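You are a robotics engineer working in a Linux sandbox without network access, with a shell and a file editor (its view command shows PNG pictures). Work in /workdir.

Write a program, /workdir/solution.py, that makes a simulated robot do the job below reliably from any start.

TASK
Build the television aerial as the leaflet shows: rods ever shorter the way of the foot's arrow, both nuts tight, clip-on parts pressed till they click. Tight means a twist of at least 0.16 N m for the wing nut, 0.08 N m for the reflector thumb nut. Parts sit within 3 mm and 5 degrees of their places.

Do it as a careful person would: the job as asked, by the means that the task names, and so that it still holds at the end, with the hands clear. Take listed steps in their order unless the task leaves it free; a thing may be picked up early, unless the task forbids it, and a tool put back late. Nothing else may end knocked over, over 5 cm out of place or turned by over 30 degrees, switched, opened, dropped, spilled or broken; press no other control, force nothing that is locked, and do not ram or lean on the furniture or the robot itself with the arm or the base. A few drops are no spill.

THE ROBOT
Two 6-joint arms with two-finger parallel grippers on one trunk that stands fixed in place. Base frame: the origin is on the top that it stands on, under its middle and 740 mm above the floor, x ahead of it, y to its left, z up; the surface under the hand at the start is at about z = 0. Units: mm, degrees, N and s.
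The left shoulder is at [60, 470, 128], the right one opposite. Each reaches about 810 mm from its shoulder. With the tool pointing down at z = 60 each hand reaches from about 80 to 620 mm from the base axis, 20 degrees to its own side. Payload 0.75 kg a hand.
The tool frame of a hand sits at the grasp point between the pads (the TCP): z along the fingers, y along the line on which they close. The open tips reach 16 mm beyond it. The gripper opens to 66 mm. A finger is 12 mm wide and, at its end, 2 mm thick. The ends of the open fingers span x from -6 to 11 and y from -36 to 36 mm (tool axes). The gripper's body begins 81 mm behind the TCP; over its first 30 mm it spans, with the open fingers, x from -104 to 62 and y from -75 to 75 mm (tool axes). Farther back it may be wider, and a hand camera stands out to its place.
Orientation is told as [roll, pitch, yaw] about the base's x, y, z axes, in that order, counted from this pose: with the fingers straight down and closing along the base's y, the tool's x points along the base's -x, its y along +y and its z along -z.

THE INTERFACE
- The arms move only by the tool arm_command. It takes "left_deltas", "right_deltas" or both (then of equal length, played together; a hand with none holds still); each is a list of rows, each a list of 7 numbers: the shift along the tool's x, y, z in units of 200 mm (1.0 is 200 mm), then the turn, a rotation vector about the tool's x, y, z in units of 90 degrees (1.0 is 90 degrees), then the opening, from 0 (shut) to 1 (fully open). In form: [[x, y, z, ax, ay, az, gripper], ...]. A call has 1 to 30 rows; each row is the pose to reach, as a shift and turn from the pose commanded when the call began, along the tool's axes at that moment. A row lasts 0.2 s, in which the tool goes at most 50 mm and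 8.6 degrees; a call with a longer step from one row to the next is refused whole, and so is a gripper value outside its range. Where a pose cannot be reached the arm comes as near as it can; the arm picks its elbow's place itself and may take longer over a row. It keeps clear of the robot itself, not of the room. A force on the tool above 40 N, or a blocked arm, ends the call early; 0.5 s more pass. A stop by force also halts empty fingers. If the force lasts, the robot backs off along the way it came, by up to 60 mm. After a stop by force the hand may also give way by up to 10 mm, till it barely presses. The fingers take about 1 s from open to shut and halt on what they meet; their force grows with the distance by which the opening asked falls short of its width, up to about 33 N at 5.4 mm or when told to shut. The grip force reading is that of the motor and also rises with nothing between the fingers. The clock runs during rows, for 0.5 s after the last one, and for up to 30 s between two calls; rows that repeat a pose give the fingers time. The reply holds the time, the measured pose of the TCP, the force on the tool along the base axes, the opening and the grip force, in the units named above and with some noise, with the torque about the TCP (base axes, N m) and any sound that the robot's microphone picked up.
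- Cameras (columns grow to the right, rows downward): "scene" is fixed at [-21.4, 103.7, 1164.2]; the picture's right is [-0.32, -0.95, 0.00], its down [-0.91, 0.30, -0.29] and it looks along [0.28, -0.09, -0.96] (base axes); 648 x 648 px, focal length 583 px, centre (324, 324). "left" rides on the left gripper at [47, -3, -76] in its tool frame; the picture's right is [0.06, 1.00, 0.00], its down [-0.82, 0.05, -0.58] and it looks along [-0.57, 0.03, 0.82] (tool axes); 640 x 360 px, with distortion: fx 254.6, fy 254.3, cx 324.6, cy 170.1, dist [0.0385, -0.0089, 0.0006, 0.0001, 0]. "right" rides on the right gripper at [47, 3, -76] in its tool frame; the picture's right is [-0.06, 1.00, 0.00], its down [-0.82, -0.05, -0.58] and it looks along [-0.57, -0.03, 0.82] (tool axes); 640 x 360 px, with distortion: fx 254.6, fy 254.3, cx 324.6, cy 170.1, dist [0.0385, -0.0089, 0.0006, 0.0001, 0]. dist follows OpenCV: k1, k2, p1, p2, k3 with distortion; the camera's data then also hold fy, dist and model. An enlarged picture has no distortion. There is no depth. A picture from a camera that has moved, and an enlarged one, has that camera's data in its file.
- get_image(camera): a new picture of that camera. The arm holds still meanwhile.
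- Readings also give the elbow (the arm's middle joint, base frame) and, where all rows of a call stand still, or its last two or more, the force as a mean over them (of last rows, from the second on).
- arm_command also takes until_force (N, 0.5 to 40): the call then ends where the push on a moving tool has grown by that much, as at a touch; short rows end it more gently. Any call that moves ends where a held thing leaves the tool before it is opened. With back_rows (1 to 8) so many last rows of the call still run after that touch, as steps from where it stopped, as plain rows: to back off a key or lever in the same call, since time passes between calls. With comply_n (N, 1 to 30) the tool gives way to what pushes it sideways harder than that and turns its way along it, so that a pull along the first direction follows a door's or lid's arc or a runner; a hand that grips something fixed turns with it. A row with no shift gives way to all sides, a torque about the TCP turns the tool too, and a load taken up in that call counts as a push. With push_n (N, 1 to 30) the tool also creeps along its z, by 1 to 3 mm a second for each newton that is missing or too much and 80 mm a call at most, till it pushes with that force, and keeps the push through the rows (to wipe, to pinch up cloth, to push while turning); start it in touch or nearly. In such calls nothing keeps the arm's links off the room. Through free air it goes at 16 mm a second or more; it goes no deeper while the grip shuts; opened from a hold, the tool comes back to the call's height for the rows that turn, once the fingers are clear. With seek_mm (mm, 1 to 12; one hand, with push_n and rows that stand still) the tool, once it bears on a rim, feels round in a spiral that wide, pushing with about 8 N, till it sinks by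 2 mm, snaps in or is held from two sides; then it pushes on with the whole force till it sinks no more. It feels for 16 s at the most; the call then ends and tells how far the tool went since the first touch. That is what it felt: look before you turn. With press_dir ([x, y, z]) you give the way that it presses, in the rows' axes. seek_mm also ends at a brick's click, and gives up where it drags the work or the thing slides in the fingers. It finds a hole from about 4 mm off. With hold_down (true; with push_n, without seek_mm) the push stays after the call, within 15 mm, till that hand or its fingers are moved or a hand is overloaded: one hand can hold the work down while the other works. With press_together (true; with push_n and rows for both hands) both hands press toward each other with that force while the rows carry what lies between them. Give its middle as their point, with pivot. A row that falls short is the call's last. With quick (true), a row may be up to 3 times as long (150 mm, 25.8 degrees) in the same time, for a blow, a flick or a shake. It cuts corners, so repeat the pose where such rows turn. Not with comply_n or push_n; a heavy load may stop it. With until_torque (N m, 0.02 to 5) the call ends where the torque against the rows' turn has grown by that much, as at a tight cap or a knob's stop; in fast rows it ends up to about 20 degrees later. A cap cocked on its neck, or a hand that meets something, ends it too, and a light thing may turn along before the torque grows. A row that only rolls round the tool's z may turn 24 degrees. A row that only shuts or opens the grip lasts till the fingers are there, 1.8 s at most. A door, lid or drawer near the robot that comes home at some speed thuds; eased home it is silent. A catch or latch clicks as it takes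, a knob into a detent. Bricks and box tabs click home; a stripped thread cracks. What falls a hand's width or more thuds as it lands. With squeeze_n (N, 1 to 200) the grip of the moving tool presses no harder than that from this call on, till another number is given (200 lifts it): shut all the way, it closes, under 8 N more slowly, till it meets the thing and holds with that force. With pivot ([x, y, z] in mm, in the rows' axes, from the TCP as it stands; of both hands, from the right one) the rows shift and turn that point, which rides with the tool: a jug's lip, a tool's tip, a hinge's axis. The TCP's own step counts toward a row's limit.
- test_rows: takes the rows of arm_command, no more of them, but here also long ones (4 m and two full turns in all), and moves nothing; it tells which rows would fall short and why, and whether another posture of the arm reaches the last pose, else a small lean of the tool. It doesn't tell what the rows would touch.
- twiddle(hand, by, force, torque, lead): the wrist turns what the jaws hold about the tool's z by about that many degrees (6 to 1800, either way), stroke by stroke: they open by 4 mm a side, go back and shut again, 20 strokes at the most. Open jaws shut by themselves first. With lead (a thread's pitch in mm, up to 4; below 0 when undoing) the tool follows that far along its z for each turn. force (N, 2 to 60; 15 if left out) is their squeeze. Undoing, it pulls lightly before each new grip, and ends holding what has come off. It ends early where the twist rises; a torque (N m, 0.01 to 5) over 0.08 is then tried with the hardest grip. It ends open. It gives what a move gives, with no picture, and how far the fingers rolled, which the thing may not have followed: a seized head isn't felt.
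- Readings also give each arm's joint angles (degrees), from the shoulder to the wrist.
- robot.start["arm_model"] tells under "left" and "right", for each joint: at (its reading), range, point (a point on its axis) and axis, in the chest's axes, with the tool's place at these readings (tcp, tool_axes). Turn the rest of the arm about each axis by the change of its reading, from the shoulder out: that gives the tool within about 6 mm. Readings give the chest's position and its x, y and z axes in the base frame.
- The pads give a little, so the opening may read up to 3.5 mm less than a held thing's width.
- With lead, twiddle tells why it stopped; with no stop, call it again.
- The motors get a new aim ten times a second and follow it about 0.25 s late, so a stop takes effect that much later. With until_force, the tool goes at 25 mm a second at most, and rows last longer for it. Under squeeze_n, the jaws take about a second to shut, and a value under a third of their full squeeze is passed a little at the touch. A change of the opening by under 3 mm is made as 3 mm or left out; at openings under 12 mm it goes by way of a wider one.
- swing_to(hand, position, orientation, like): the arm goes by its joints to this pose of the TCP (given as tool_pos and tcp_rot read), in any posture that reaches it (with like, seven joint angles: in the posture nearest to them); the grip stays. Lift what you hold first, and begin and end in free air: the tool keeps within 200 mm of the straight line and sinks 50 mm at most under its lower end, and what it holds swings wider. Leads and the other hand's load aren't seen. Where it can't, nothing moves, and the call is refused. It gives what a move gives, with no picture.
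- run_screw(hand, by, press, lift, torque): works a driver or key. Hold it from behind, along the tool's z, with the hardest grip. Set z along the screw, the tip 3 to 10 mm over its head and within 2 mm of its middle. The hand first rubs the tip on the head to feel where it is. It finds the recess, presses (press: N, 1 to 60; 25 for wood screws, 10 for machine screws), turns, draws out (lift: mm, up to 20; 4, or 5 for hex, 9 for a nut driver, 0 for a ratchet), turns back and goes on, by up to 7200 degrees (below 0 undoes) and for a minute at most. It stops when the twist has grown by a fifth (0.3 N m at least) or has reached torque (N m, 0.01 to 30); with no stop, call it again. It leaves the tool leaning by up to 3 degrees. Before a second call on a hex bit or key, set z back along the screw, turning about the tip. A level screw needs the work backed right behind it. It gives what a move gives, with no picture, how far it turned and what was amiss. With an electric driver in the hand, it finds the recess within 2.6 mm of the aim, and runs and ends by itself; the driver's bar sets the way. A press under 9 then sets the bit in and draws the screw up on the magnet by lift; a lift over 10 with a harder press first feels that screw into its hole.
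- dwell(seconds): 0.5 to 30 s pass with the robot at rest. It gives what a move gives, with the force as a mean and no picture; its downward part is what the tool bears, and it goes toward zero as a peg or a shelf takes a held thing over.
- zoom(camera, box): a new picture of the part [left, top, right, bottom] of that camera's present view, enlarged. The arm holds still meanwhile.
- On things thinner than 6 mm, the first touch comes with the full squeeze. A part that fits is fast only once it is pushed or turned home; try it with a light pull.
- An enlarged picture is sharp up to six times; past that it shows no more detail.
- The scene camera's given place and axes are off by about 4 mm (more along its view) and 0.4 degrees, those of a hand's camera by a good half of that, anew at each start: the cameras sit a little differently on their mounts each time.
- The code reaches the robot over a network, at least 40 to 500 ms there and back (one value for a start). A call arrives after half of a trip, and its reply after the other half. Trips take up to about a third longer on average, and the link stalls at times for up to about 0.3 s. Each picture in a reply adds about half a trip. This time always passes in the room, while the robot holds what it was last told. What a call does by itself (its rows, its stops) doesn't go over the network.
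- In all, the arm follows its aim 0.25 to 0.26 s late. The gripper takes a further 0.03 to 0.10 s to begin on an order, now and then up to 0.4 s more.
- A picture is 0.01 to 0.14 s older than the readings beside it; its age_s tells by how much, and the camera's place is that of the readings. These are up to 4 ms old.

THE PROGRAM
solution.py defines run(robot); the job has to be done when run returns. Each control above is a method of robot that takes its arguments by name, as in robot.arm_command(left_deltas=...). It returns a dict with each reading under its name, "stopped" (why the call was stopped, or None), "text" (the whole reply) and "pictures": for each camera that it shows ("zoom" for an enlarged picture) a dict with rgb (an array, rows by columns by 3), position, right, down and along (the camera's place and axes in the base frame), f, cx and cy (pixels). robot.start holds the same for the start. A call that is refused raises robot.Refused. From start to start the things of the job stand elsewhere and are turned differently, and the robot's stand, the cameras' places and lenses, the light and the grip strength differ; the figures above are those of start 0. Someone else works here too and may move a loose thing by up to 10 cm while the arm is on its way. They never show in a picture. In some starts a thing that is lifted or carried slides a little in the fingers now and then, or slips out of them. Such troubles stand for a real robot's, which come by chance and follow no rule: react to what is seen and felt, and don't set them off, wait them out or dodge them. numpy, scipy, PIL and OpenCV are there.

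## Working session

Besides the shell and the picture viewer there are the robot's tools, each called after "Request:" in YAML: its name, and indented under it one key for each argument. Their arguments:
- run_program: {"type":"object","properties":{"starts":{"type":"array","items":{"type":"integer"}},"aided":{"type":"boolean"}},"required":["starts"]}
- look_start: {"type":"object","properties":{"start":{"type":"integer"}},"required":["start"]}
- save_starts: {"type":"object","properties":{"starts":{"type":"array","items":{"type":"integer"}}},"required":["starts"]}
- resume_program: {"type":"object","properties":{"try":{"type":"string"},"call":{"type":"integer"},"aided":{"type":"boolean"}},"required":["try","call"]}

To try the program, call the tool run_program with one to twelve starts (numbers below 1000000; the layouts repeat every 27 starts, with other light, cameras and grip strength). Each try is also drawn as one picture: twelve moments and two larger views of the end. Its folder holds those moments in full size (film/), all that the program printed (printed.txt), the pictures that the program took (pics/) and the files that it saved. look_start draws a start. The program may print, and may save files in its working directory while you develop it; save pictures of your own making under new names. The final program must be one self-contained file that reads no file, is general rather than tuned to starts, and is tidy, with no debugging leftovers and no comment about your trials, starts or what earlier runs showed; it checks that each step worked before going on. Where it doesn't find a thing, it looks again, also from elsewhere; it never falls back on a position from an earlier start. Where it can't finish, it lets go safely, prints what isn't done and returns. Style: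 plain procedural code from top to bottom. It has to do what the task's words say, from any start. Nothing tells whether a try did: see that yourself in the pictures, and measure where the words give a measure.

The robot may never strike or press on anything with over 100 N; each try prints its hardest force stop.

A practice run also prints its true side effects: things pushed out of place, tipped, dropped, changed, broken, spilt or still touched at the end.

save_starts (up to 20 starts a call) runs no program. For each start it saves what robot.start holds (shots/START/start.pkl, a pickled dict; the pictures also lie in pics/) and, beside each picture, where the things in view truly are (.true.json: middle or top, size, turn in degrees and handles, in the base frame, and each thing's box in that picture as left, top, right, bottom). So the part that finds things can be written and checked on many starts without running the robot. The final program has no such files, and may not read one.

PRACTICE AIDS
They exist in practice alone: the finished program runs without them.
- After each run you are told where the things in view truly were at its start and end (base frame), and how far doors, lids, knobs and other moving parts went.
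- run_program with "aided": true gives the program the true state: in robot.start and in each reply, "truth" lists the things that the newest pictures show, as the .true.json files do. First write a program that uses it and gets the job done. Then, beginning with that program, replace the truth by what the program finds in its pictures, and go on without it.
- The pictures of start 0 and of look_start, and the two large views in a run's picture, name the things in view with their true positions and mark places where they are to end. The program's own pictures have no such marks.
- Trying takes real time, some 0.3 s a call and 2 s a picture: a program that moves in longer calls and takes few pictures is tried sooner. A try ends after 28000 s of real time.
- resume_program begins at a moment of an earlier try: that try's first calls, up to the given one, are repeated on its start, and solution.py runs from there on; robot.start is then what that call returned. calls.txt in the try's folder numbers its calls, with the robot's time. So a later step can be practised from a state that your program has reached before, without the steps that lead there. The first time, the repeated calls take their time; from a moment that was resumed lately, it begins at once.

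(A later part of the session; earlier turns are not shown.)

```bash
cd /workdir && cat src/00_kin.py src/10_solids.py src/20_parts.py
```

```text
import itertools
import cv2
import numpy as np
from scipy.optimize import least_squares
from scipy.spatial import cKDTree
from scipy.spatial.transform import Rotation

# ---------------------------------------------------------------- poses (4 x 4, mm)

EX, EY, EZ = np.eye(3)


def unit(v):
    v = np.asarray(v, float)
    return v / max(np.linalg.norm(v), 1e-12)


def rot(axis, degrees):
    return cv2.Rodrigues(unit(axis) * np.radians(degrees))[0]


def rotvec(R):
    return Rotation.from_matrix(R[:3, :3]).as_rotvec()


def pose(p=(0, 0, 0), R=None):
    T = np.eye(4)
    T[:3, 3] = p
    if R is not None:
        T[:3, :3] = R
    return T


def inv(T):
    return pose(-T[:3, :3].T @ T[:3, 3], T[:3, :3].T)


def apply(T, points):
    return np.asarray(points, float) @ T[:3, :3].T + T[:3, 3]


def shifted(T, v):
    return pose(v) @ T


def frame(p, y, z):
    """The pose at p with this z axis and a y axis as near to y as can be."""
    z = unit(z)
    x = unit(np.cross(y, z))
    return pose(p, np.column_stack([x, np.cross(z, x), z]))


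def gap(A, B):
    """Distance (mm) and angle (degrees) between two poses."""
    cosine = (np.trace(A[:3, :3].T @ B[:3, :3]) - 1) / 2
    return np.linalg.norm(A[:3, 3] - B[:3, 3]), np.degrees(np.arccos(np.clip(cosine, -1, 1)))


def between(A, B, t):
    turn = cv2.Rodrigues(t * rotvec(A[:3, :3].T @ B[:3, :3]))[0]
    return pose(A[:3, 3] + t * (B[:3, 3] - A[:3, 3]), A[:3, :3] @ turn)


# ---------------------------------------------------------------- arm kinematics

HANDS = ("left", "right")
OTHER = {"left": "right", "right": "left"}
SIDE = {"left": -1, "right": 1}
SHOULDER = {"left": np.array([60.0, 470.0, 127.8]), "right": np.array([60.0, -470.0, 127.8])}
UPPER_ARM, FOREARM, WRIST_TO_TCP = np.array([60.0, 0.0, 300.0]), 300.0, 199.8
JOINT_RANGE = np.array([[-120, 130], [-70, 68], [22, 165], [-110, 110], [8, 123], [-171, 171]], float)
FINGERS_DOWN = np.diag([-1.0, 1.0, -1.0])


def joint_turn(axis, degrees):
    """Turns about the y (1) or z (2) axis, for any array of angles."""
    i, j = (axis + 1) % 3, (axis + 2) % 3
    T = np.zeros(np.shape(degrees) + (4, 4))
    T[..., 3, 3] = T[..., axis, axis] = 1
    T[..., i, i] = T[..., j, j] = np.cos(np.radians(degrees))
    T[..., j, i] = np.sin(np.radians(degrees))
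    T[..., i, j] = -T[..., j, i]
    return T


def links(hand, q):
    """The frames after each of the six joints, and last the tool's (q may hold many postures)."""
    s, q = SIDE[hand], np.asarray(q, float)
    steps = ((SHOULDER[hand], 2, s), (0, 1, 1), (UPPER_ARM, 1, 1), (EZ * FOREARM, 2, s), (0, 1, 1), (0, 2, s))
    T, out = np.eye(4), []
    for joint, (offset, axis, sign) in enumerate(steps):
        T = T @ pose(offset) @ joint_turn(axis, sign * q[..., joint])
        out.append(T)
    return out + [T @ pose(EZ * WRIST_TO_TCP)]


def posture(hand, T):
    """The elbow-up joint angles that put the tool at T (one pose or many)."""
    w = T[..., :3, 3] - WRIST_TO_TCP * T[..., :3, 2] - SHOULDER[hand]
    upper, reach = np.linalg.norm(UPPER_ARM), np.linalg.norm(w, axis=-1)
    crank = np.degrees(np.arctan2(UPPER_ARM[0], UPPER_ARM[2]))
    bend = np.degrees(np.arccos(np.clip((reach ** 2 - upper ** 2 - FOREARM ** 2) / (2 * upper * FOREARM), -1, 1)))
    rise = np.degrees(np.arccos(np.clip((reach ** 2 + upper ** 2 - FOREARM ** 2) / (2 * upper * reach), -1, 1)))
    q1 = np.degrees(np.arctan2(w[..., 1], w[..., 0]))
    q2 = np.degrees(np.arctan2(np.hypot(w[..., 0], w[..., 1]), w[..., 2])) - rise - crank
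    q3 = bend + crank
    W = joint_turn(1, -q2 - q3) @ joint_turn(2, -q1) @ T
    q4 = np.degrees(np.arctan2(W[..., 1, 2], W[..., 0, 2]))
    q5 = np.degrees(np.arccos(np.clip(W[..., 2, 2], -1, 1)))
    q6 = np.degrees(np.arctan2(W[..., 2, 1], -W[..., 2, 0]))
    return np.stack([SIDE[hand] * q1, q2, q3, SIDE[hand] * q4, q5, SIDE[hand] * q6], -1)


def joint_room(q):
    """How many degrees the posture keeps from the ends of the working range."""
    return np.minimum(q - JOINT_RANGE[:, 0], JOINT_RANGE[:, 1] - q).min(-1)


def tool_pose(position, angles):
    return pose(position, Rotation.from_euler("xyz", angles, degrees=True).as_matrix() @ FINGERS_DOWN)


def tool_angles(T):
    return Rotation.from_matrix(T[:3, :3] @ FINGERS_DOWN).as_euler("xyz", degrees=True)


# ---------------------------------------------------------------- shapes: unions of convex solids

def loft(a, b, colour, smooth=False, caps=True):
    """The convex solid between two polygons with matching corners."""
    a, b = np.array(a, float), np.array(b, float)
    centre, n = np.vstack([a, b]).mean(0), len(a)
    a2, b2 = np.roll(a, -1, 0), np.roll(b, -1, 0)
    normals = np.vstack([np.cross(b2 - a, b - a2), np.cross(a, a2).sum(0), np.cross(b, b2).sum(0)])
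    on = np.vstack([(a + b + a2 + b2) / 4, a.mean(0), b.mean(0)])
    normals *= np.sign(np.sum(normals * (on - centre), 1))[:, None] / np.linalg.norm(normals, axis=1)[:, None]
    edges = [(a[i], b[i], normals[i], normals[(i - 1) % n], smooth) for i in range(n)]
    if caps:
        edges += [(a[i], a2[i], normals[i], normals[n], False) for i in range(n)]
        edges += [(b[i], b2[i], normals[i], normals[n + 1], False) for i in range(n)]
    return {"planes": np.column_stack([normals, np.sum(normals * on, 1)]), "edges": edges,
            "corners": np.vstack([a, b]), "colour": colour, "size": np.linalg.norm(np.vstack([a, b]) - centre, axis=1).max()}


def prism(outline, axis, low, high, colour):
    """An outline in the other two axes, drawn out along axis 0, 1 or 2."""
    return loft(np.insert(np.array(outline, float), axis, low, 1),
                np.insert(np.array(outline, float), axis, high, 1), colour)


def span(size):
    return (-size / 2, size / 2) if np.isscalar(size) else size


def block(x, y, z, colour):
    """A box; each extent is a centred size or a (low, high) pair."""
    (x0, x1), (y0, y1) = span(x), span(y)
    return prism([(x0, y0), (x1, y0), (x1, y1), (x0, y1)], 2, *span(z), colour)


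def circle(centre, axis, diameter, sides):
    u = unit(np.cross(axis, EY if abs(unit(axis)[1]) < 0.9 else EX))
    angles = np.arange(sides)[:, None] * 2 * np.pi / sides
    return np.array(centre) + diameter / 2 * (np.cos(angles) * u + np.sin(angles) * np.cross(unit(axis), u))


def tube(p, q, diameter, colour, end=None, sides=16, caps=True):
    axis = np.subtract(q, p)
    return loft(circle(p, axis, diameter, sides), circle(q, axis, end or diameter, sides), colour, sides > 6, caps)


def post(x, z0, z1, diameter, colour, end=None, sides=20):
    return tube((x, 0, z0), (x, 0, z1), diameter, colour, end, sides)


def mark(outline, normal):
    """A closed line drawn on a face."""
    outline, normal = np.array(outline, float), np.array(normal, float)
    return {"edges": [(p, q, normal, normal, False) for p, q in zip(outline, np.roll(outline, -1, 0))]}


def hole(x, z, diameter, facing=1):
    return mark(circle((x, 0, z), EZ, diameter, 16), EZ * facing)


def mirrored(make):
    return [piece for s in (1, -1) for piece in make(s)]


def depth_outside(shape, points):
    """For each point, about how far it lies outside each solid (below zero: inside)."""
    planes = shape["planes"]
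    return np.maximum.reduceat(points @ planes[:, :3].T - planes[:, 3], shape["first"], axis=1)


def make_shape(pieces, step=0.7):
    """Joins solids and marks and samples their edges; seams in a flush face are no edges."""
    solids = [s for s in pieces if "planes" in s]
    edges = [(*e, s.get("colour")) for s in pieces for e in s["edges"]]
    shape = {"solids": solids, "planes": np.vstack([s["planes"] for s in solids]),
             "first": np.cumsum([0] + [len(s["planes"]) for s in solids[:-1]]),
             "corners": np.vstack([s["corners"] for s in solids])}
    p, q, na, nb, smooth, colour = (np.array(column) for column in zip(*edges))
    counts = np.maximum(1, np.round(np.linalg.norm(q - p, axis=1) / step).astype(int))
    index = np.repeat(np.arange(len(edges)), counts)
    share = np.concatenate([(np.arange(n) + 0.5) / n for n in counts])
    points = p[index] + share[:, None] * (q - p)[index]

    def covered(offsets):
        chunks = np.array_split(points + offsets[index], 1 + len(points) // 2000)
        return np.concatenate([depth_outside(shape, c).min(1) < 0 for c in chunks])

    past_a, past_b = covered(0.1 * na - 0.05 * nb), covered(0.1 * nb - 0.05 * na)
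    real = np.where(covered(0.1 * (na + nb)), past_a != past_b, ~past_a & ~past_b)
    index, share, points = index[real], share[real], points[real]
    along = (q - p) / np.linalg.norm(q - p, axis=1)[:, None]
    shape.update(points=points, along=along[index], na=na[index], nb=nb[index], smooth=smooth[index],
                 colour=colour[index], edge=index, share=share, ends=(p, q))
    shape["probes"] = points[np.unique(np.round(points / 3.0), axis=0, return_index=True)[1]]
    shape["low"], shape["high"] = shape["corners"].min(0), shape["corners"].max(0)
    shape["centre"] = (shape["low"] + shape["high"]) / 2
    shape["radius"] = np.linalg.norm(shape["corners"] - shape["centre"], axis=1).max()
    return shape

# ---------------------------------------------------------------- the kit (x: the way of the arrow, z: up)

RODS = {"red": (200, -55), "orange": (188, 44), "yellow": (176, 84),
        "green": (164, 124), "blue": (152, 164), "white": (140, 202)}  # length, place on the boom
STUD_AT, DIPOLE_AT = -170, -120


def channel(x, width, leg, web, colour, gap=None):
    """An upturned U that straddles the boom; z = 0 is where it lies on the boom."""
    inner, outer = (gap or P('ch_in', 15.6)) / 2, width / 2
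    return [block(x, width, (0, web), colour)] + mirrored(lambda s: [prism(
        [(s * inner, 0), (s * outer, 0), (s * outer, -leg), (s * (inner + P('ch_cw', 1.5)), -leg),
         (s * inner, P('ch_ch', 1.5) - leg)], 0, *span(x), colour)])


def walls(x, y, wall, z, colour):
    return mirrored(lambda s: [block(sorted((s * x / 2, s * (x / 2 - wall))), y, z, colour),
                               block(x - 2 * wall, sorted((s * y / 2, s * (y / 2 - wall))), z, colour)])


def rod_pieces(colour):
    half, height = RODS[colour][0] / 2, P('rod_z', 7.5)
    return channel(14, P('rod_w', 21.6), P('rod_leg', 12.0), P('rod_top', 13.0), colour) + [
        tube((0, -half, height), (0, half, height), P('rod_d', 5.0), "metal", sides=12)]


def foot_pieces():
    top, outer, inner = P('foot_t', 10.0), P('sock_o', 30.6), P('sock_i', 22.6)
    arrow = [(P('ar0', 50.0), -4), (P('ar1', 80.0), -4), (P('ar1', 80.0), -P('ar2', 11.0)), (P('ar3', 100.0), 0),
             (P('ar1', 80.0), P('ar2', 11.0)), (P('ar1', 80.0), 4), (P('ar0', 50.0), 4)]
    across = P('sock_c', 26.6)
    return [block(240, 110, (0, top), "dark"), mark([(x, y, top) for x, y in arrow], EZ)] + mirrored(
        lambda s: [block(sorted((s * inner / 2, s * outer / 2)), across, (top, 40), "black"),
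                   block(across, sorted((s * inner / 2, s * outer / 2)), (top, 40), "black")])


def mast_pieces():
    low, seat, rim = P('mast_low', 92.0), P('mast_seat', 96.0), P('mast_rim', 102.0)
    width, inner = P('mast_w', 21.6), P('mast_in', 15.6)
    return [block(20, 20, (0, low), "metal"), block(64, width, (low, seat), "black"),
            post(0, seat, 119, P('bolt_d', 4.6), "metal", sides=12), post(0, 119, 121, 4, "metal", sides=12)] + mirrored(
        lambda s: [block(64, sorted((s * inner / 2, s * width / 2)), (seat, rim), "black")])


def boom_pieces():
    pegs = [P('p0', -120.0), P('p1', -55.0), P('p2', 44.0), P('p3', 84.0), P('p4', 124.0), P('p5', 164.0), P('p6', 202.0)]
    return [block(420, 15, (-15, 0), "metal"), hole(0, 0, P('boom_hole', 6.0)), hole(0, -15, P('boom_hole', 6.0), -1),
            post(P('stud', -170.0), 0, P('stud_h', 9.5), P('stud_d', 3.6), "metal", sides=10)] + [
        post(x, 0, P('peg_h', 2.2), P('peg_d', 3.6), "metal", sides=10) for x in pegs]


def clamp_pieces():
    web = P('cl_web', 3.0)
    return channel(30, P('cl_w', 21.6), P('cl_leg', 8.0), web, "metal") + [
        hole(0, web, P('cl_hole', 6.0)), hole(0, 0, P('cl_hole', 6.0), -1)]


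def wing_nut_pieces():
    wing = [(P('w0x', 6.0), P('w0z', 2.0)), (P('w1x', 17.0), P('w1z', 9.0)), (P('w2x', 18.0), P('w2z', 17.0)),
            (P('w3x', 11.0), P('w3z', 17.0)), (P('w4x', 5.0), P('w4z', 9.0))]
    hub = P('hub_h', 9.0)
    return [post(0, 0, hub, P('hub_d', 13.6), "metal"), hole(0, hub, P('w_hole', 5.4)), hole(0, 0, P('w_hole', 5.4), -1)] + mirrored(
        lambda s: [prism([(s * x, z) for x, z in wing], 1, *span(P('wing_t', 3.0)), "metal")])


def reflector_pieces():
    back, web, width = P('rf_back', -40.0), P('rf_web', 3.0), P('rf_w', 21.6)
    bars = (P('rf_z0', 15.0), P('rf_z1', 48.0), P('rf_z2', 80.0))
    x = P('rf_x', -34.0)
    return channel((back, P('rf_front', 10.0)), width, P('rf_leg', 11.0), web, "black") + [
        block((P('rf_p0', -40.0), P('rf_p1', -28.0)), P('rf_pw', 14.0), (web, P('rf_top', 89.0)), "black"),
        hole(0, web, P('rf_hole', 4.8))] + [
        tube((x, -125, z), (x, 125, z), P('rf_d', 6.0), "metal", sides=12) for z in bars]


def thumb_nut_pieces():
    collar = P('th_c', 4.0)
    return [post(0, 0, collar, P('th_cd', 11.0), "brass"), post(0, collar, P('th_h', 14.0), P('th_d', 15.7), "brass"),
            hole(0, P('th_h', 14.0), P('th_hole', 4.4)), hole(0, 0, P('th_hole', 4.4), -1)]


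def dipole_pieces():
    floor, rim, z, x, reach = P('dp_floor', 6.0), P('dp_rim', 24.0), P('dp_z', 11.0), P('dp_x', 11.0), P('dp_r', 102.0)
    bend = [(x * np.cos(a), reach + x * np.sin(a), z) for a in np.radians([0, 45, 90, 135, 180])]
    path = [(x, 22, z)] + bend + [(-x, 22, z)]
    loop = mirrored(lambda s: [tube(np.multiply(p, (1, s, 1)), np.multiply(q, (1, s, 1)), P('dp_d', 6.0), "metal", sides=10,
                                    caps=False) for p, q in zip(path, path[1:])])
    return (channel(P('dp_l', 30.0), P('dp_w', 21.6), P('dp_leg', 12.0), P('dp_web', 3.0), "black")
            + [block(38, 44, (P('dp_web', 3.0), floor), "black")] + walls(38, 44, P('dp_wall', 3.0), (floor, rim), "black") + loop)


def balun_pieces():
    board, nut, neck = P('bl_t', 1.6), P('bl_hex', 12.0), P('bl_neck', 27.0)
    hexagon = [(P('bl_hd', 6.4) * np.cos(a), P('bl_hd', 6.4) * np.sin(a)) for a in np.radians(np.arange(6) * 60)]
    return [block(P('bl_x', 31.0), P('bl_y', 37.0), (0, board), "board"), prism(hexagon, 2, board, nut, "mixed"),
            post(0, nut, neck, P('bl_d', 9.4), "brass"), post(0, neck, P('bl_top', 31.0), P('bl_d', 9.4), "brass", end=P('bl_e', 4.0))] + mirrored(
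        lambda s: [block(P('bl_cx', 12.0), sorted((s * P('bl_c0', 9.5), s * P('bl_c1', 15.0))), (board, P('bl_cz', 5.6)), "mixed")])


def lid_pieces():
    top, skirt = P('ld_top', 3.0), P('ld_skirt', 7.0)
    x, y = P('ld_x', 43.0), P('ld_y', 49.0)
    return [block(x, y, (0, top), "grey"), hole(0, top, P('ld_hole', 10.4)), hole(0, 0, P('ld_hole', 10.4), -1)] + walls(
        x, y, 2, (-skirt, 0), "grey")


def cap_pieces():
    d, h = P('cap_d', 16.0), P('cap_h', 15.0)
    return [post(0, 0, h, d, "red"), post(0, h, P('cap_top', 17.0), d, "red", end=P('cap_e', 12.0)), hole(0, 0, P('cap_hole', 10.0), -1)]


def finger_pieces(s, sections):
    """One finger, with y = 0 at its pad, from its cross-sections (z, x from, x to, y from, y to)."""
    rings = [[(x0, s * y0, z), (x1, s * y0, z), (x1, s * y1, z), (x0, s * y1, z)] for z, x0, x1, y0, y1 in sections]
    return [loft(a, b, "black") for a, b in zip(rings, rings[1:])]


FINGER_AS_SEEN = [(16, -1.4, 8.7, -0.4, 0.2), (-30, -14.9, 18.2, 2.7, 19.7), (-50, -29, 30, 5.5, 26), (-81, -25, 25, 7, 27)]
FINGER_HULL = [(16.3, -2, 9.3, -0.2, 1.2), (-50, -29.5, 30.5, 3, 27), (-81, -27, 27, 4, 28)]


def board_pieces():
    top, w = P('rest_top', 20.0), P('rest_w', 14.0)
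    rests = [((P('rk0', 240.0), P('rk1', 445.0)), P('rky', 45.0)), ((P('dr0', -338.0), P('dr1', -302.0)), P('dry', 20.0)),
             ((P('rr0', -423.0), P('rr1', -367.0)), P('dry', 20.0))]
    x, y, a, b, c, h = P('mh_x', -255.0), P('mh_y', -112.0), P('mh_a', 11.0), P('mh_b', 17.0), P('mh_c', 9.0), P('mh_h', 18.0)
    holder = mirrored(lambda s: [block(sorted((x + s * a, x + s * b)), (y - c, y + c), (8, h), "wood"),
                                 block((x - c, x + c), sorted((y + s * a, y + s * b)), (8, h), "wood")])
    return [block(P('bd_x', 900.0), P('bd_y', 340.0), (0, 8), "mat")] + holder + [
        block(along, (at - w / 2, at + w / 2), (8, top), "wood") for along, at in rests]


def leaflet_pieces():
    """The card on its stand; it faces -y."""
    return [prism([(0, 6), (153, 260), (153, 0), (0, 0)], 0, -210, 210, "white")]


def tray_pieces():
    return [block(P('tr_x', 170.0), P('tr_y', 340.0), (0, 8), "mat")]


PIECES = {"board": board_pieces, "tray": tray_pieces, "leaflet": leaflet_pieces, "foot": foot_pieces, "mast": mast_pieces,
          "boom": boom_pieces, "clamp": clamp_pieces,
          "wing nut": wing_nut_pieces, "reflector": reflector_pieces, "thumb nut": thumb_nut_pieces,
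          "dipole": dipole_pieces, "balun": balun_pieces, "lid": lid_pieces, "cap": cap_pieces}
SHAPES = {name: make_shape(pieces(), 2.0 if name in ("board", "tray", "leaflet") else 0.7) for name, pieces in PIECES.items()}
SHAPES.update({colour: make_shape(rod_pieces(colour)) for colour in RODS})

# The leaflet's steps in order. For each part: what it goes on, its place there, the turn after which it fits again,
# and how far over its place it first meets what it goes on.
STEPS = {"mast": ("foot", (0, 0, 14), 180, 26), "boom": ("mast", (0, 0, 111), 360, 25),
         "clamp": ("boom", (0, 0, 0), 180, 10), "wing nut": ("boom", (0, 0, 3), 30, 7),
         "reflector": ("boom", (STUD_AT, 0, 0), 360, 12), "thumb nut": ("boom", (STUD_AT, 0, 3.7), 30, 5.6),
         "dipole": ("boom", (DIPOLE_AT, 0, 0), 180, 12), "balun": ("dipole", (0, 0, 7), 180, 17),
         "lid": ("dipole", (0, 0, 24), 180, 14), "cap": ("dipole", (0, 0, 26.4), 30, 11.6),
         **{colour: ("boom", (x, 0, 0), 180, 12) for colour, (_, x) in RODS.items()}}
ROUND = ("thumb nut", "cap")
```

```bash
cd /workdir && rm -f resume.txt && cat src/30_vision.py src/40_space.py
```

```text
# ---------------------------------------------------------------- seeing: fit the edges of known shapes to pictures
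# A body is a dict with a pose "T" and a "shape"; a camera is a dict with a pose "T".

def camera_pose(picture):
    axes = np.column_stack([picture["right"], picture["down"], picture["along"]])
    return pose(picture["position"], Rotation.from_matrix(axes).as_matrix())


def make_view(picture, camera):
    image = cv2.GaussianBlur(np.asarray(picture["rgb"], np.float32), (0, 0), 0.8)
    slope = np.linalg.norm(image[::3, 2::3][:, :-1] - image[::3, :-2:3][:, :-1], axis=2) / 2
    grain = np.median(slope / (image[::3, 2::3][:, :-1].mean(2) + 30))
    return {"camera": camera, "f": picture["f"], "centre": np.array([picture["cx"], picture["cy"]]) - 0.5,
            "image": image, "size": np.array(image.shape[1::-1]), "faint": max(0.008, 2.0 * grain)}


def project(view, points):
    """Pixels of points that are given in the camera's frame."""
    return view["centre"] + view["f"] * points[..., :2] / np.maximum(points[..., 2:], 1e-3)


def hidden(points, eye, body, grow):
    """Which of the points (room frame) the body hides from the eye."""
    back = inv(body["T"])
    points, eye, shape = apply(back, points), apply(back, eye), body["shape"]
    rays = points - eye
    share = np.clip((shape["centre"] - eye) @ rays.T / np.sum(rays * rays, 1), 0, 1)
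    near = np.linalg.norm(eye + share[:, None] * rays - shape["centre"], axis=1) < shape["radius"] + grow + 1
    out = np.zeros(len(points), bool)
    if near.any():
        normals, offsets = shape["planes"][:, :3].astype(np.float32), (shape["planes"][:, 3] + grow).astype(np.float32)
        start = points[near].astype(np.float32) @ normals.T - offsets
        fall = start - (normals @ eye.astype(np.float32) - offsets)
        cross = start / np.where(np.abs(fall) < 1e-6, np.float32(1e-6), fall)
        enter = np.maximum.reduceat(np.where(fall >= 0, cross, np.float32(0)), shape["first"], axis=1)
        leave = np.minimum.reduceat(np.where(fall < 0, cross, np.float32(1)), shape["first"], axis=1)
        out[near] = np.any(np.minimum(leave, 1) > np.maximum(enter, 0), axis=1)
    return out


def blind(view):
    """The parts of the robot that hide things in the view; some of them ride with the camera."""
    return [dict(body, T=view["camera"]["T"] @ body["T"]) if "rides" in body else body for body in view.get("blind", ())]


def outline(view, body, others=(), most=300, border=4):
    """The body's visible edge samples: their indices, pixels, normals in the picture and depths."""
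    shape = body["shape"]
    M = inv(view["camera"]["T"]) @ body["T"]
    eye = inv(M)[:3, 3]
    rays = eye - shape["points"]
    fa, fb = np.einsum("ij,ij->i", rays, shape["na"]) > 0, np.einsum("ij,ij->i", rays, shape["nb"]) > 0
    index = np.flatnonzero(np.where(shape["smooth"], fa != fb, fa | fb))
    local = apply(M, shape["points"][index])
    pixels = project(view, local)
    tangents = project(view, local + 0.1 * shape["along"][index] @ M[:3, :3].T) - pixels
    length = np.linalg.norm(tangents, axis=1)
    keep = (local[:, 2] > 20) & np.all((pixels > border) & (pixels < view["size"] - 1 - border), 1)
    keep = np.flatnonzero(keep & (length * local[:, 2] > 0.025 * view["f"]))
    keep = keep[::1 + len(keep) // (2 * most)]
    points, eye = apply(body["T"], shape["points"][index[keep]]), view["camera"]["T"][:3, 3]
    free = ~hidden(points, eye, body, -0.06)
    for other in [*others, *blind(view)]:
        if other is not body and free.any():
            free[free] = ~hidden(points[free], eye, other, other.get("halo", -0.3))
    keep = keep[free]
    keep = keep[np.unique(np.linspace(0, len(keep) - 1, min(most, len(keep))).astype(int))]
    normals = tangents[keep, ::-1] * [1, -1] / length[keep, None]
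    return index[keep], pixels[keep], normals, local[keep, 2]


def edges_across(view, pixels, normals, reach):
    """The four strongest edges along each normal: their offsets and strengths (0 to 1)."""
    steps = np.arange(-reach - 2, reach + 3, dtype=np.float32)
    aside = np.array([-2.5, 0, 2.5])[None, :, None, None] * (normals[:, ::-1] * [1, -1])[:, None, None, :]
    grid = pixels[:, None, None, :] + aside + steps[None, None, :, None] * normals[:, None, None, :]
    profile = cv2.remap(view["image"], grid.reshape(-1, len(steps), 2).astype(np.float32), None, cv2.INTER_LINEAR,
                        borderMode=cv2.BORDER_REPLICATE).reshape(len(pixels), 3, len(steps), 3).mean(1)
    slope = np.linalg.norm(profile[:, 2:] - profile[:, :-2], axis=2) / 2
    before, here, after = slope[:, :-2], slope[:, 1:-1], slope[:, 2:]
    contrast = np.where((here >= before) & (here > after), here / (profile[:, 2:-2].mean(2) + 30), 0)
    offsets = steps[2:-2] + (after - before) / np.maximum(2 * (2 * here - before - after), 1e-6)
    best = np.argsort(-contrast, axis=1)[:, :4]
    contrast = np.take_along_axis(contrast, best, 1)
    strength = contrast ** 2 / (contrast ** 2 + (2 * view["faint"]) ** 2)
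    return np.take_along_axis(offsets, best, 1), strength * (0.5 + 0.5 * contrast / (contrast[:, :1] + 1e-6))


def edge_maps(view, shrink):
    """For eight directions, how near each pixel of the shrunk picture is to an edge with that normal."""
    if ("edges", shrink) not in view:
        image = cv2.resize(view["image"], None, fx=1 / shrink, fy=1 / shrink, interpolation=cv2.INTER_AREA)
        level = 8 * (cv2.blur(image, (3, 3)).mean(2) + 30)
        gx, gy = cv2.Sobel(image, cv2.CV_32F, 1, 0), cv2.Sobel(image, cv2.CV_32F, 0, 1)
        c, s = (gx * gx - gy * gy).sum(2) / level ** 2, 2 * (gx * gy).sum(2) / level ** 2
        power = np.hypot(c, s) + 1e-9
        strength = power / (power + (2.5 * view["faint"] * shrink ** 0.5) ** 2)
        strength *= power / cv2.dilate(power, np.ones((3, 3)))
        maps = []
        for angle in np.arange(8) * np.pi / 4:
            response = strength * np.maximum((c * float(np.cos(angle)) + s * float(np.sin(angle))) / power, 0) ** 2
            near = np.maximum(response, 0.8 * cv2.dilate(response, np.ones((3, 3))))
            maps.append(np.maximum(near, 0.45 * cv2.dilate(response, np.ones((5, 5)))))
        view["edges", shrink] = np.array(maps, np.float32)
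    return view["edges", shrink]


def slide_scores(maps, layers, pixels, reach, size):
    """The mean of the maps under the pixels, for every shift of up to reach pixels."""
    total = np.zeros((2 * reach + 1, 2 * reach + 1), np.float32)
    width, height = map(int, size)
    for layer, (u, v) in zip(layers.tolist(), np.round(pixels).astype(int).tolist()):
        u0, v0, u1, v1 = max(u - reach, 0), max(v - reach, 0), min(u + reach + 1, width), min(v + reach + 1, height)
        if u1 > u0 and v1 > v0:
            total[v0 - v + reach:v1 - v + reach, u0 - u + reach:u1 - u + reach] += maps[layer][v0:v1, u0:u1]
    return total / max(len(pixels), 1)


def directions(normals):
    return np.round(np.arctan2(normals[:, 1], normals[:, 0]) * 8 / np.pi).astype(int) % 8


def best_shift(view, pixels, normals, reach):
    """The shift of up to reach pixels that lays the samples on edges best."""
    shrink = 2 if reach < 40 else 3 if reach < 90 else 4
    small = int(reach / shrink) + 1
    maps = edge_maps(view, shrink)
    scores = slide_scores(maps, directions(normals), (pixels + 0.5) / shrink - 0.5, small, maps.shape[:0:-1])
    steps = np.arange(-small, small + 1)
    scores -= 0.06 * np.hypot(*np.meshgrid(steps, steps)) / small
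    v, u = np.unravel_index(np.argmax(scores), scores.shape)
    return np.array([steps[u], steps[v]]) * shrink


def cross_matrix(v):
    return np.array([[0, -v[2], v[1]], [v[2], 0, -v[0]], [-v[1], v[0], 0]])


def tie(a, b, mm, degrees, relative=None):
    """What is known beforehand: b stays at its pose relative to a (or to the room) within so much."""
    if relative is None:
        relative = b["T"].copy() if a is None else inv(a["T"]) @ b["T"]
    return a, b, relative, 1 / np.concatenate([np.broadcast_to(mm, 3), np.radians(np.broadcast_to(degrees, 3))])


def solve_poses(matches, ties, free, blur):
    """One Gauss-Newton step on the free poses; edges count by how near they are, on the scale blur."""
    slot = {id(node): slice(6 * i, 6 * i + 6) for i, node in enumerate(free)}
    H, g = 1e-9 * np.eye(6 * len(free)), np.zeros(6 * len(free))

    def add(terms, residual, weight):
        terms = [(slot[id(node)], J) for node, J in terms if id(node) in slot]
        for rows, J in terms:
            g[rows] += J.T @ (weight * residual)
            for columns, K in terms:
                H[rows, columns] += J.T @ (weight[:, None] * K)

    for m in matches:
        view, body, normals = m["view"], m["body"], m["normals"]
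        M = inv(view["camera"]["T"]) @ body["T"]
        local = apply(M, m["points"])
        scale = view["f"] / local[:, 2]
        miss = np.sum(project(view, local) * normals, 1)[:, None] - m["at"]
        sigma = np.hypot(0.6, 0.08 * scale)
        off = miss if m["guide"] is None else m["guide"][:, None] - m["at"]
        odds = m["strength"] * np.exp(-0.5 * (off / np.maximum(sigma, blur * m["reach"])[:, None]) ** 2)
        residual = np.sum(odds * miss, 1) / (odds.sum(1) + 1e-9)
        m.update(guide=None, weight=odds.sum(1) / (odds.sum(1) + 0.15), residual=residual, sigma=sigma)
        G = scale[:, None] * np.column_stack([normals, -np.sum(normals * local[:, :2], 1) / local[:, 2]])
        B = G @ M[:3, :3]
        weight = m["weight"] / (9 * np.maximum(sigma, 0.5 * blur * m["reach"]) ** 2)
        add([(body, np.hstack([B, np.cross(m["points"], B)])), (view["camera"], np.hstack([-G, np.cross(G, local)]))],
            residual, weight)
        m["terms"] = (B, G, local, weight)
    for a, b, relative, stiffness in ties:
        error = inv(relative if a is None else a["T"] @ relative) @ b["T"]
        back = inv(relative)
        R = back[:3, :3]
        lever = np.block([[R, cross_matrix(back[:3, 3]) @ R], [np.zeros((3, 3)), R]])
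        add([(b, np.eye(6)), (a, -lever)], np.concatenate([error[:3, 3], rotvec(error)]), stiffness ** 2)
    step = -np.linalg.solve(H, g)
    for node in free:
        d = step[slot[id(node)]]
        node["T"] = node["T"] @ pose(d[:3], cv2.Rodrigues(d[3:])[0])
    return H


def outlines(views, bodies, others, most, search):
    """Each body's outline in each view, slid by up to search mm onto the edges there; a "group" slides as one."""
    for view in views:
        groups = {}
        for body in bodies:
            line = outline(view, body, others, most)
            if len(line[0]) >= 8:
                groups.setdefault(body.get("group", id(body)), []).append((body, *line))
        for group in groups.values():
            pixels, normals, depths = (np.concatenate([line[k] for line in group]) for k in (2, 3, 4))
            shift = best_shift(view, pixels, normals, search * view["f"] / np.median(depths)) if search else 0
            for body, index, pixels, normals, _ in group:
                yield view, body, index, pixels + shift, normals


def fit(views, bodies, free, ties, others=(), search=0.0, rounds=(10, 5, 3), most=300):
    """Moves the free bodies and cameras till the bodies' edges lie on the pictures' edges.

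    Notes in each body which share of its edges was "matched", out of how many "seen"."""
    others = list(others) + [b for b in bodies if not any(b is o for o in others)]
    for turn, reach in enumerate(rounds):
        matches = []
        for view, body, index, pixels, normals in outlines(views, bodies, others, most, search * (turn == 0)):
            offsets, strength = edges_across(view, pixels, normals, reach)
            guide = np.sum(pixels * normals, 1)
            matches.append({"view": view, "body": body, "points": body["shape"]["points"][index], "index": index,
                            "normals": normals, "at": guide[:, None] + offsets, "strength": strength,
                            "guide": guide, "reach": reach})
        for blur in (0.5, 0.4, 0.3, 0.2):
            information = solve_poses(matches, ties, free, blur)
    for body in bodies:
        weights = np.concatenate([m["weight"] for m in matches if m["body"] is body] + [[]])
        body["seen"], body["matched"] = len(weights), np.mean(weights > 0.5) if len(weights) else 0.0
    return information, matches



# ---------------------------------------------------------------- the room, and what would touch what

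WORLD = {}                             # name -> body, for all that stands on the bench
ARM = {hand: {} for hand in HANDS}     # what is known of each arm
FINGERS = {s: make_shape(finger_pieces(s, FINGER_HULL)) for s in (1, -1)}
FINGERS_SEEN = {s: make_shape(finger_pieces(s, FINGER_AS_SEEN)) for s in (1, -1)}
FINGERTIPS = {s: make_shape(finger_pieces(s, FINGER_AS_SEEN[:2])) for s in (1, -1)}
PALM = make_shape([block(46, 152, (-108, -70), "black"), block((20, 57), 26, (-88, -66), "black"),
                   block((-105, -20), 54, (-132, -90), "black"), post(0, -235, -105, 76, "black", sides=8)], 5.0)
TURNING_PALM = make_shape([post(0, -135, -66, 215, "black", sides=12), post(0, -235, -135, 76, "black", sides=8)], 8.0)
UPPER_LINK = make_shape([tube((0, 0, 60), (0, 0, 300), 84, "black", sides=8),
                         tube((-20, 0, 300), (100, 0, 300), 100, "black", sides=8)], 15.0)
LOWER_LINK = make_shape([tube((0, 0, 0), (0, 0, 215), 70, "black", sides=8)], 10.0)
ARM_BASE = make_shape([post(0, 0, 14, 220, "black", sides=8), post(0, 14, 80, 144, "black", sides=8),
                       post(0, 80, 165, 130, "black", sides=8), block((-195, -60), 105, (0, 78), "black")], 5.0)
TRUNK = make_shape([post(0, 0, 55, 115, "black", sides=8), tube((0, 0, 30), (-150, 0, 760), 70, "black", sides=8)], 10.0)
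WALLS = make_shape([block((-900, -835), (-700, 500), (0, 900), "white"), block(1800, (440, 500), (0, 900), "white")], 100.0)


def body_at(T, shape, **more):
    return {"T": T, "shape": shape, **more}


def robot_stands():
    stands = {hand: small_pose(ARM[hand]["model"][9:15]) for hand in HANDS}
    return [body_at(stands["left"], TRUNK)] + [body_at(T @ pose(SHOULDER[hand] * [1, 1, 0]), ARM_BASE) for hand, T in stands.items()]


def fixtures():
    """What stands in the way besides the things on the bench."""
    return robot_stands() + ([body_at(WORLD["board"]["T"], WALLS)] if "board" in WORLD else [])


def finger_bodies(T, width, shapes=FINGERS):
    return [body_at(T @ pose(EY * s * width / 2), shape) for s, shape in shapes.items()]


def link_bodies(hand, q):
    model = ARM[hand]["model"]
    stand, frames = small_pose(model[9:15]), links(hand, q + joint_errors(model, q))
    return [body_at(stand @ frames[1], UPPER_LINK), body_at(stand @ frames[2], LOWER_LINK)]


def arm_bodies(hand):
    """The arm as it stands now, without what it holds."""
    arm = ARM[hand]
    return finger_bodies(arm["T"], arm["width"]) + [body_at(arm["T"], PALM)] + link_bodies(hand, arm["q"])


def standing(*but):
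    """The things on the bench that no hand holds, but for the named ones."""
    held = [arm["held"] for arm in ARM.values()]
    return [body for name, body in WORLD.items() if name not in but and name not in held]


def middle(body):
    return apply(body["T"], body["shape"]["centre"])


def lowest(body):
    return (body["shape"]["corners"] @ body["T"][2, :3]).min() + body["T"][2, 3]


def clearance(movers, obstacles, enough):
    """The least gap between the two lists of bodies (below zero: overlap), told up to enough."""
    least = enough
    if not obstacles:
        return least
    centres = np.array([middle(b) for b in obstacles])
    radii = np.array([b["shape"]["radius"] for b in obstacles])
    for mover in movers:
        apart = np.linalg.norm(centres - middle(mover), axis=1) - radii - mover["shape"]["radius"]
        for i in np.flatnonzero(apart < enough):
            for a, b in ((mover, obstacles[i]), (obstacles[i], mover)):
                shape, reach = b["shape"], max(least, 0)
                points = apply(inv(b["T"]) @ a["T"], a["shape"]["probes"])
                points = points[np.all((points > shape["low"] - reach) & (points < shape["high"] + reach), 1)]
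                if len(points):
                    least = min(least, depth_outside(shape, points).min())
    return least


def hand_fits(hand, T, width, obstacles, margin, bulk=None):
    """Whether the fingers at T keep the margin, and the rest of the arm a wider one."""
    bulk = margin + 6 if bulk is None else bulk
    q = joints_for(hand, T)
    fingers, palm, (upper, lower) = finger_bodies(T, width), body_at(T, PALM), link_bodies(hand, q)
    return (joint_room(q) > 0 and min(map(lowest, fingers)) > min(margin, 0.8) and lowest(palm) > bulk
            and clearance(fingers, obstacles, margin) >= margin and clearance([palm], obstacles, bulk) >= bulk
            and clearance([upper, lower], [b for b in obstacles if b["shape"] is not ARM_BASE], bulk) >= bulk
            and (q[4] < 60 or clearance([palm], [lower], 5) >= 5) and (q[2] < 130 or clearance([palm], [upper], 5) >= 5))
```

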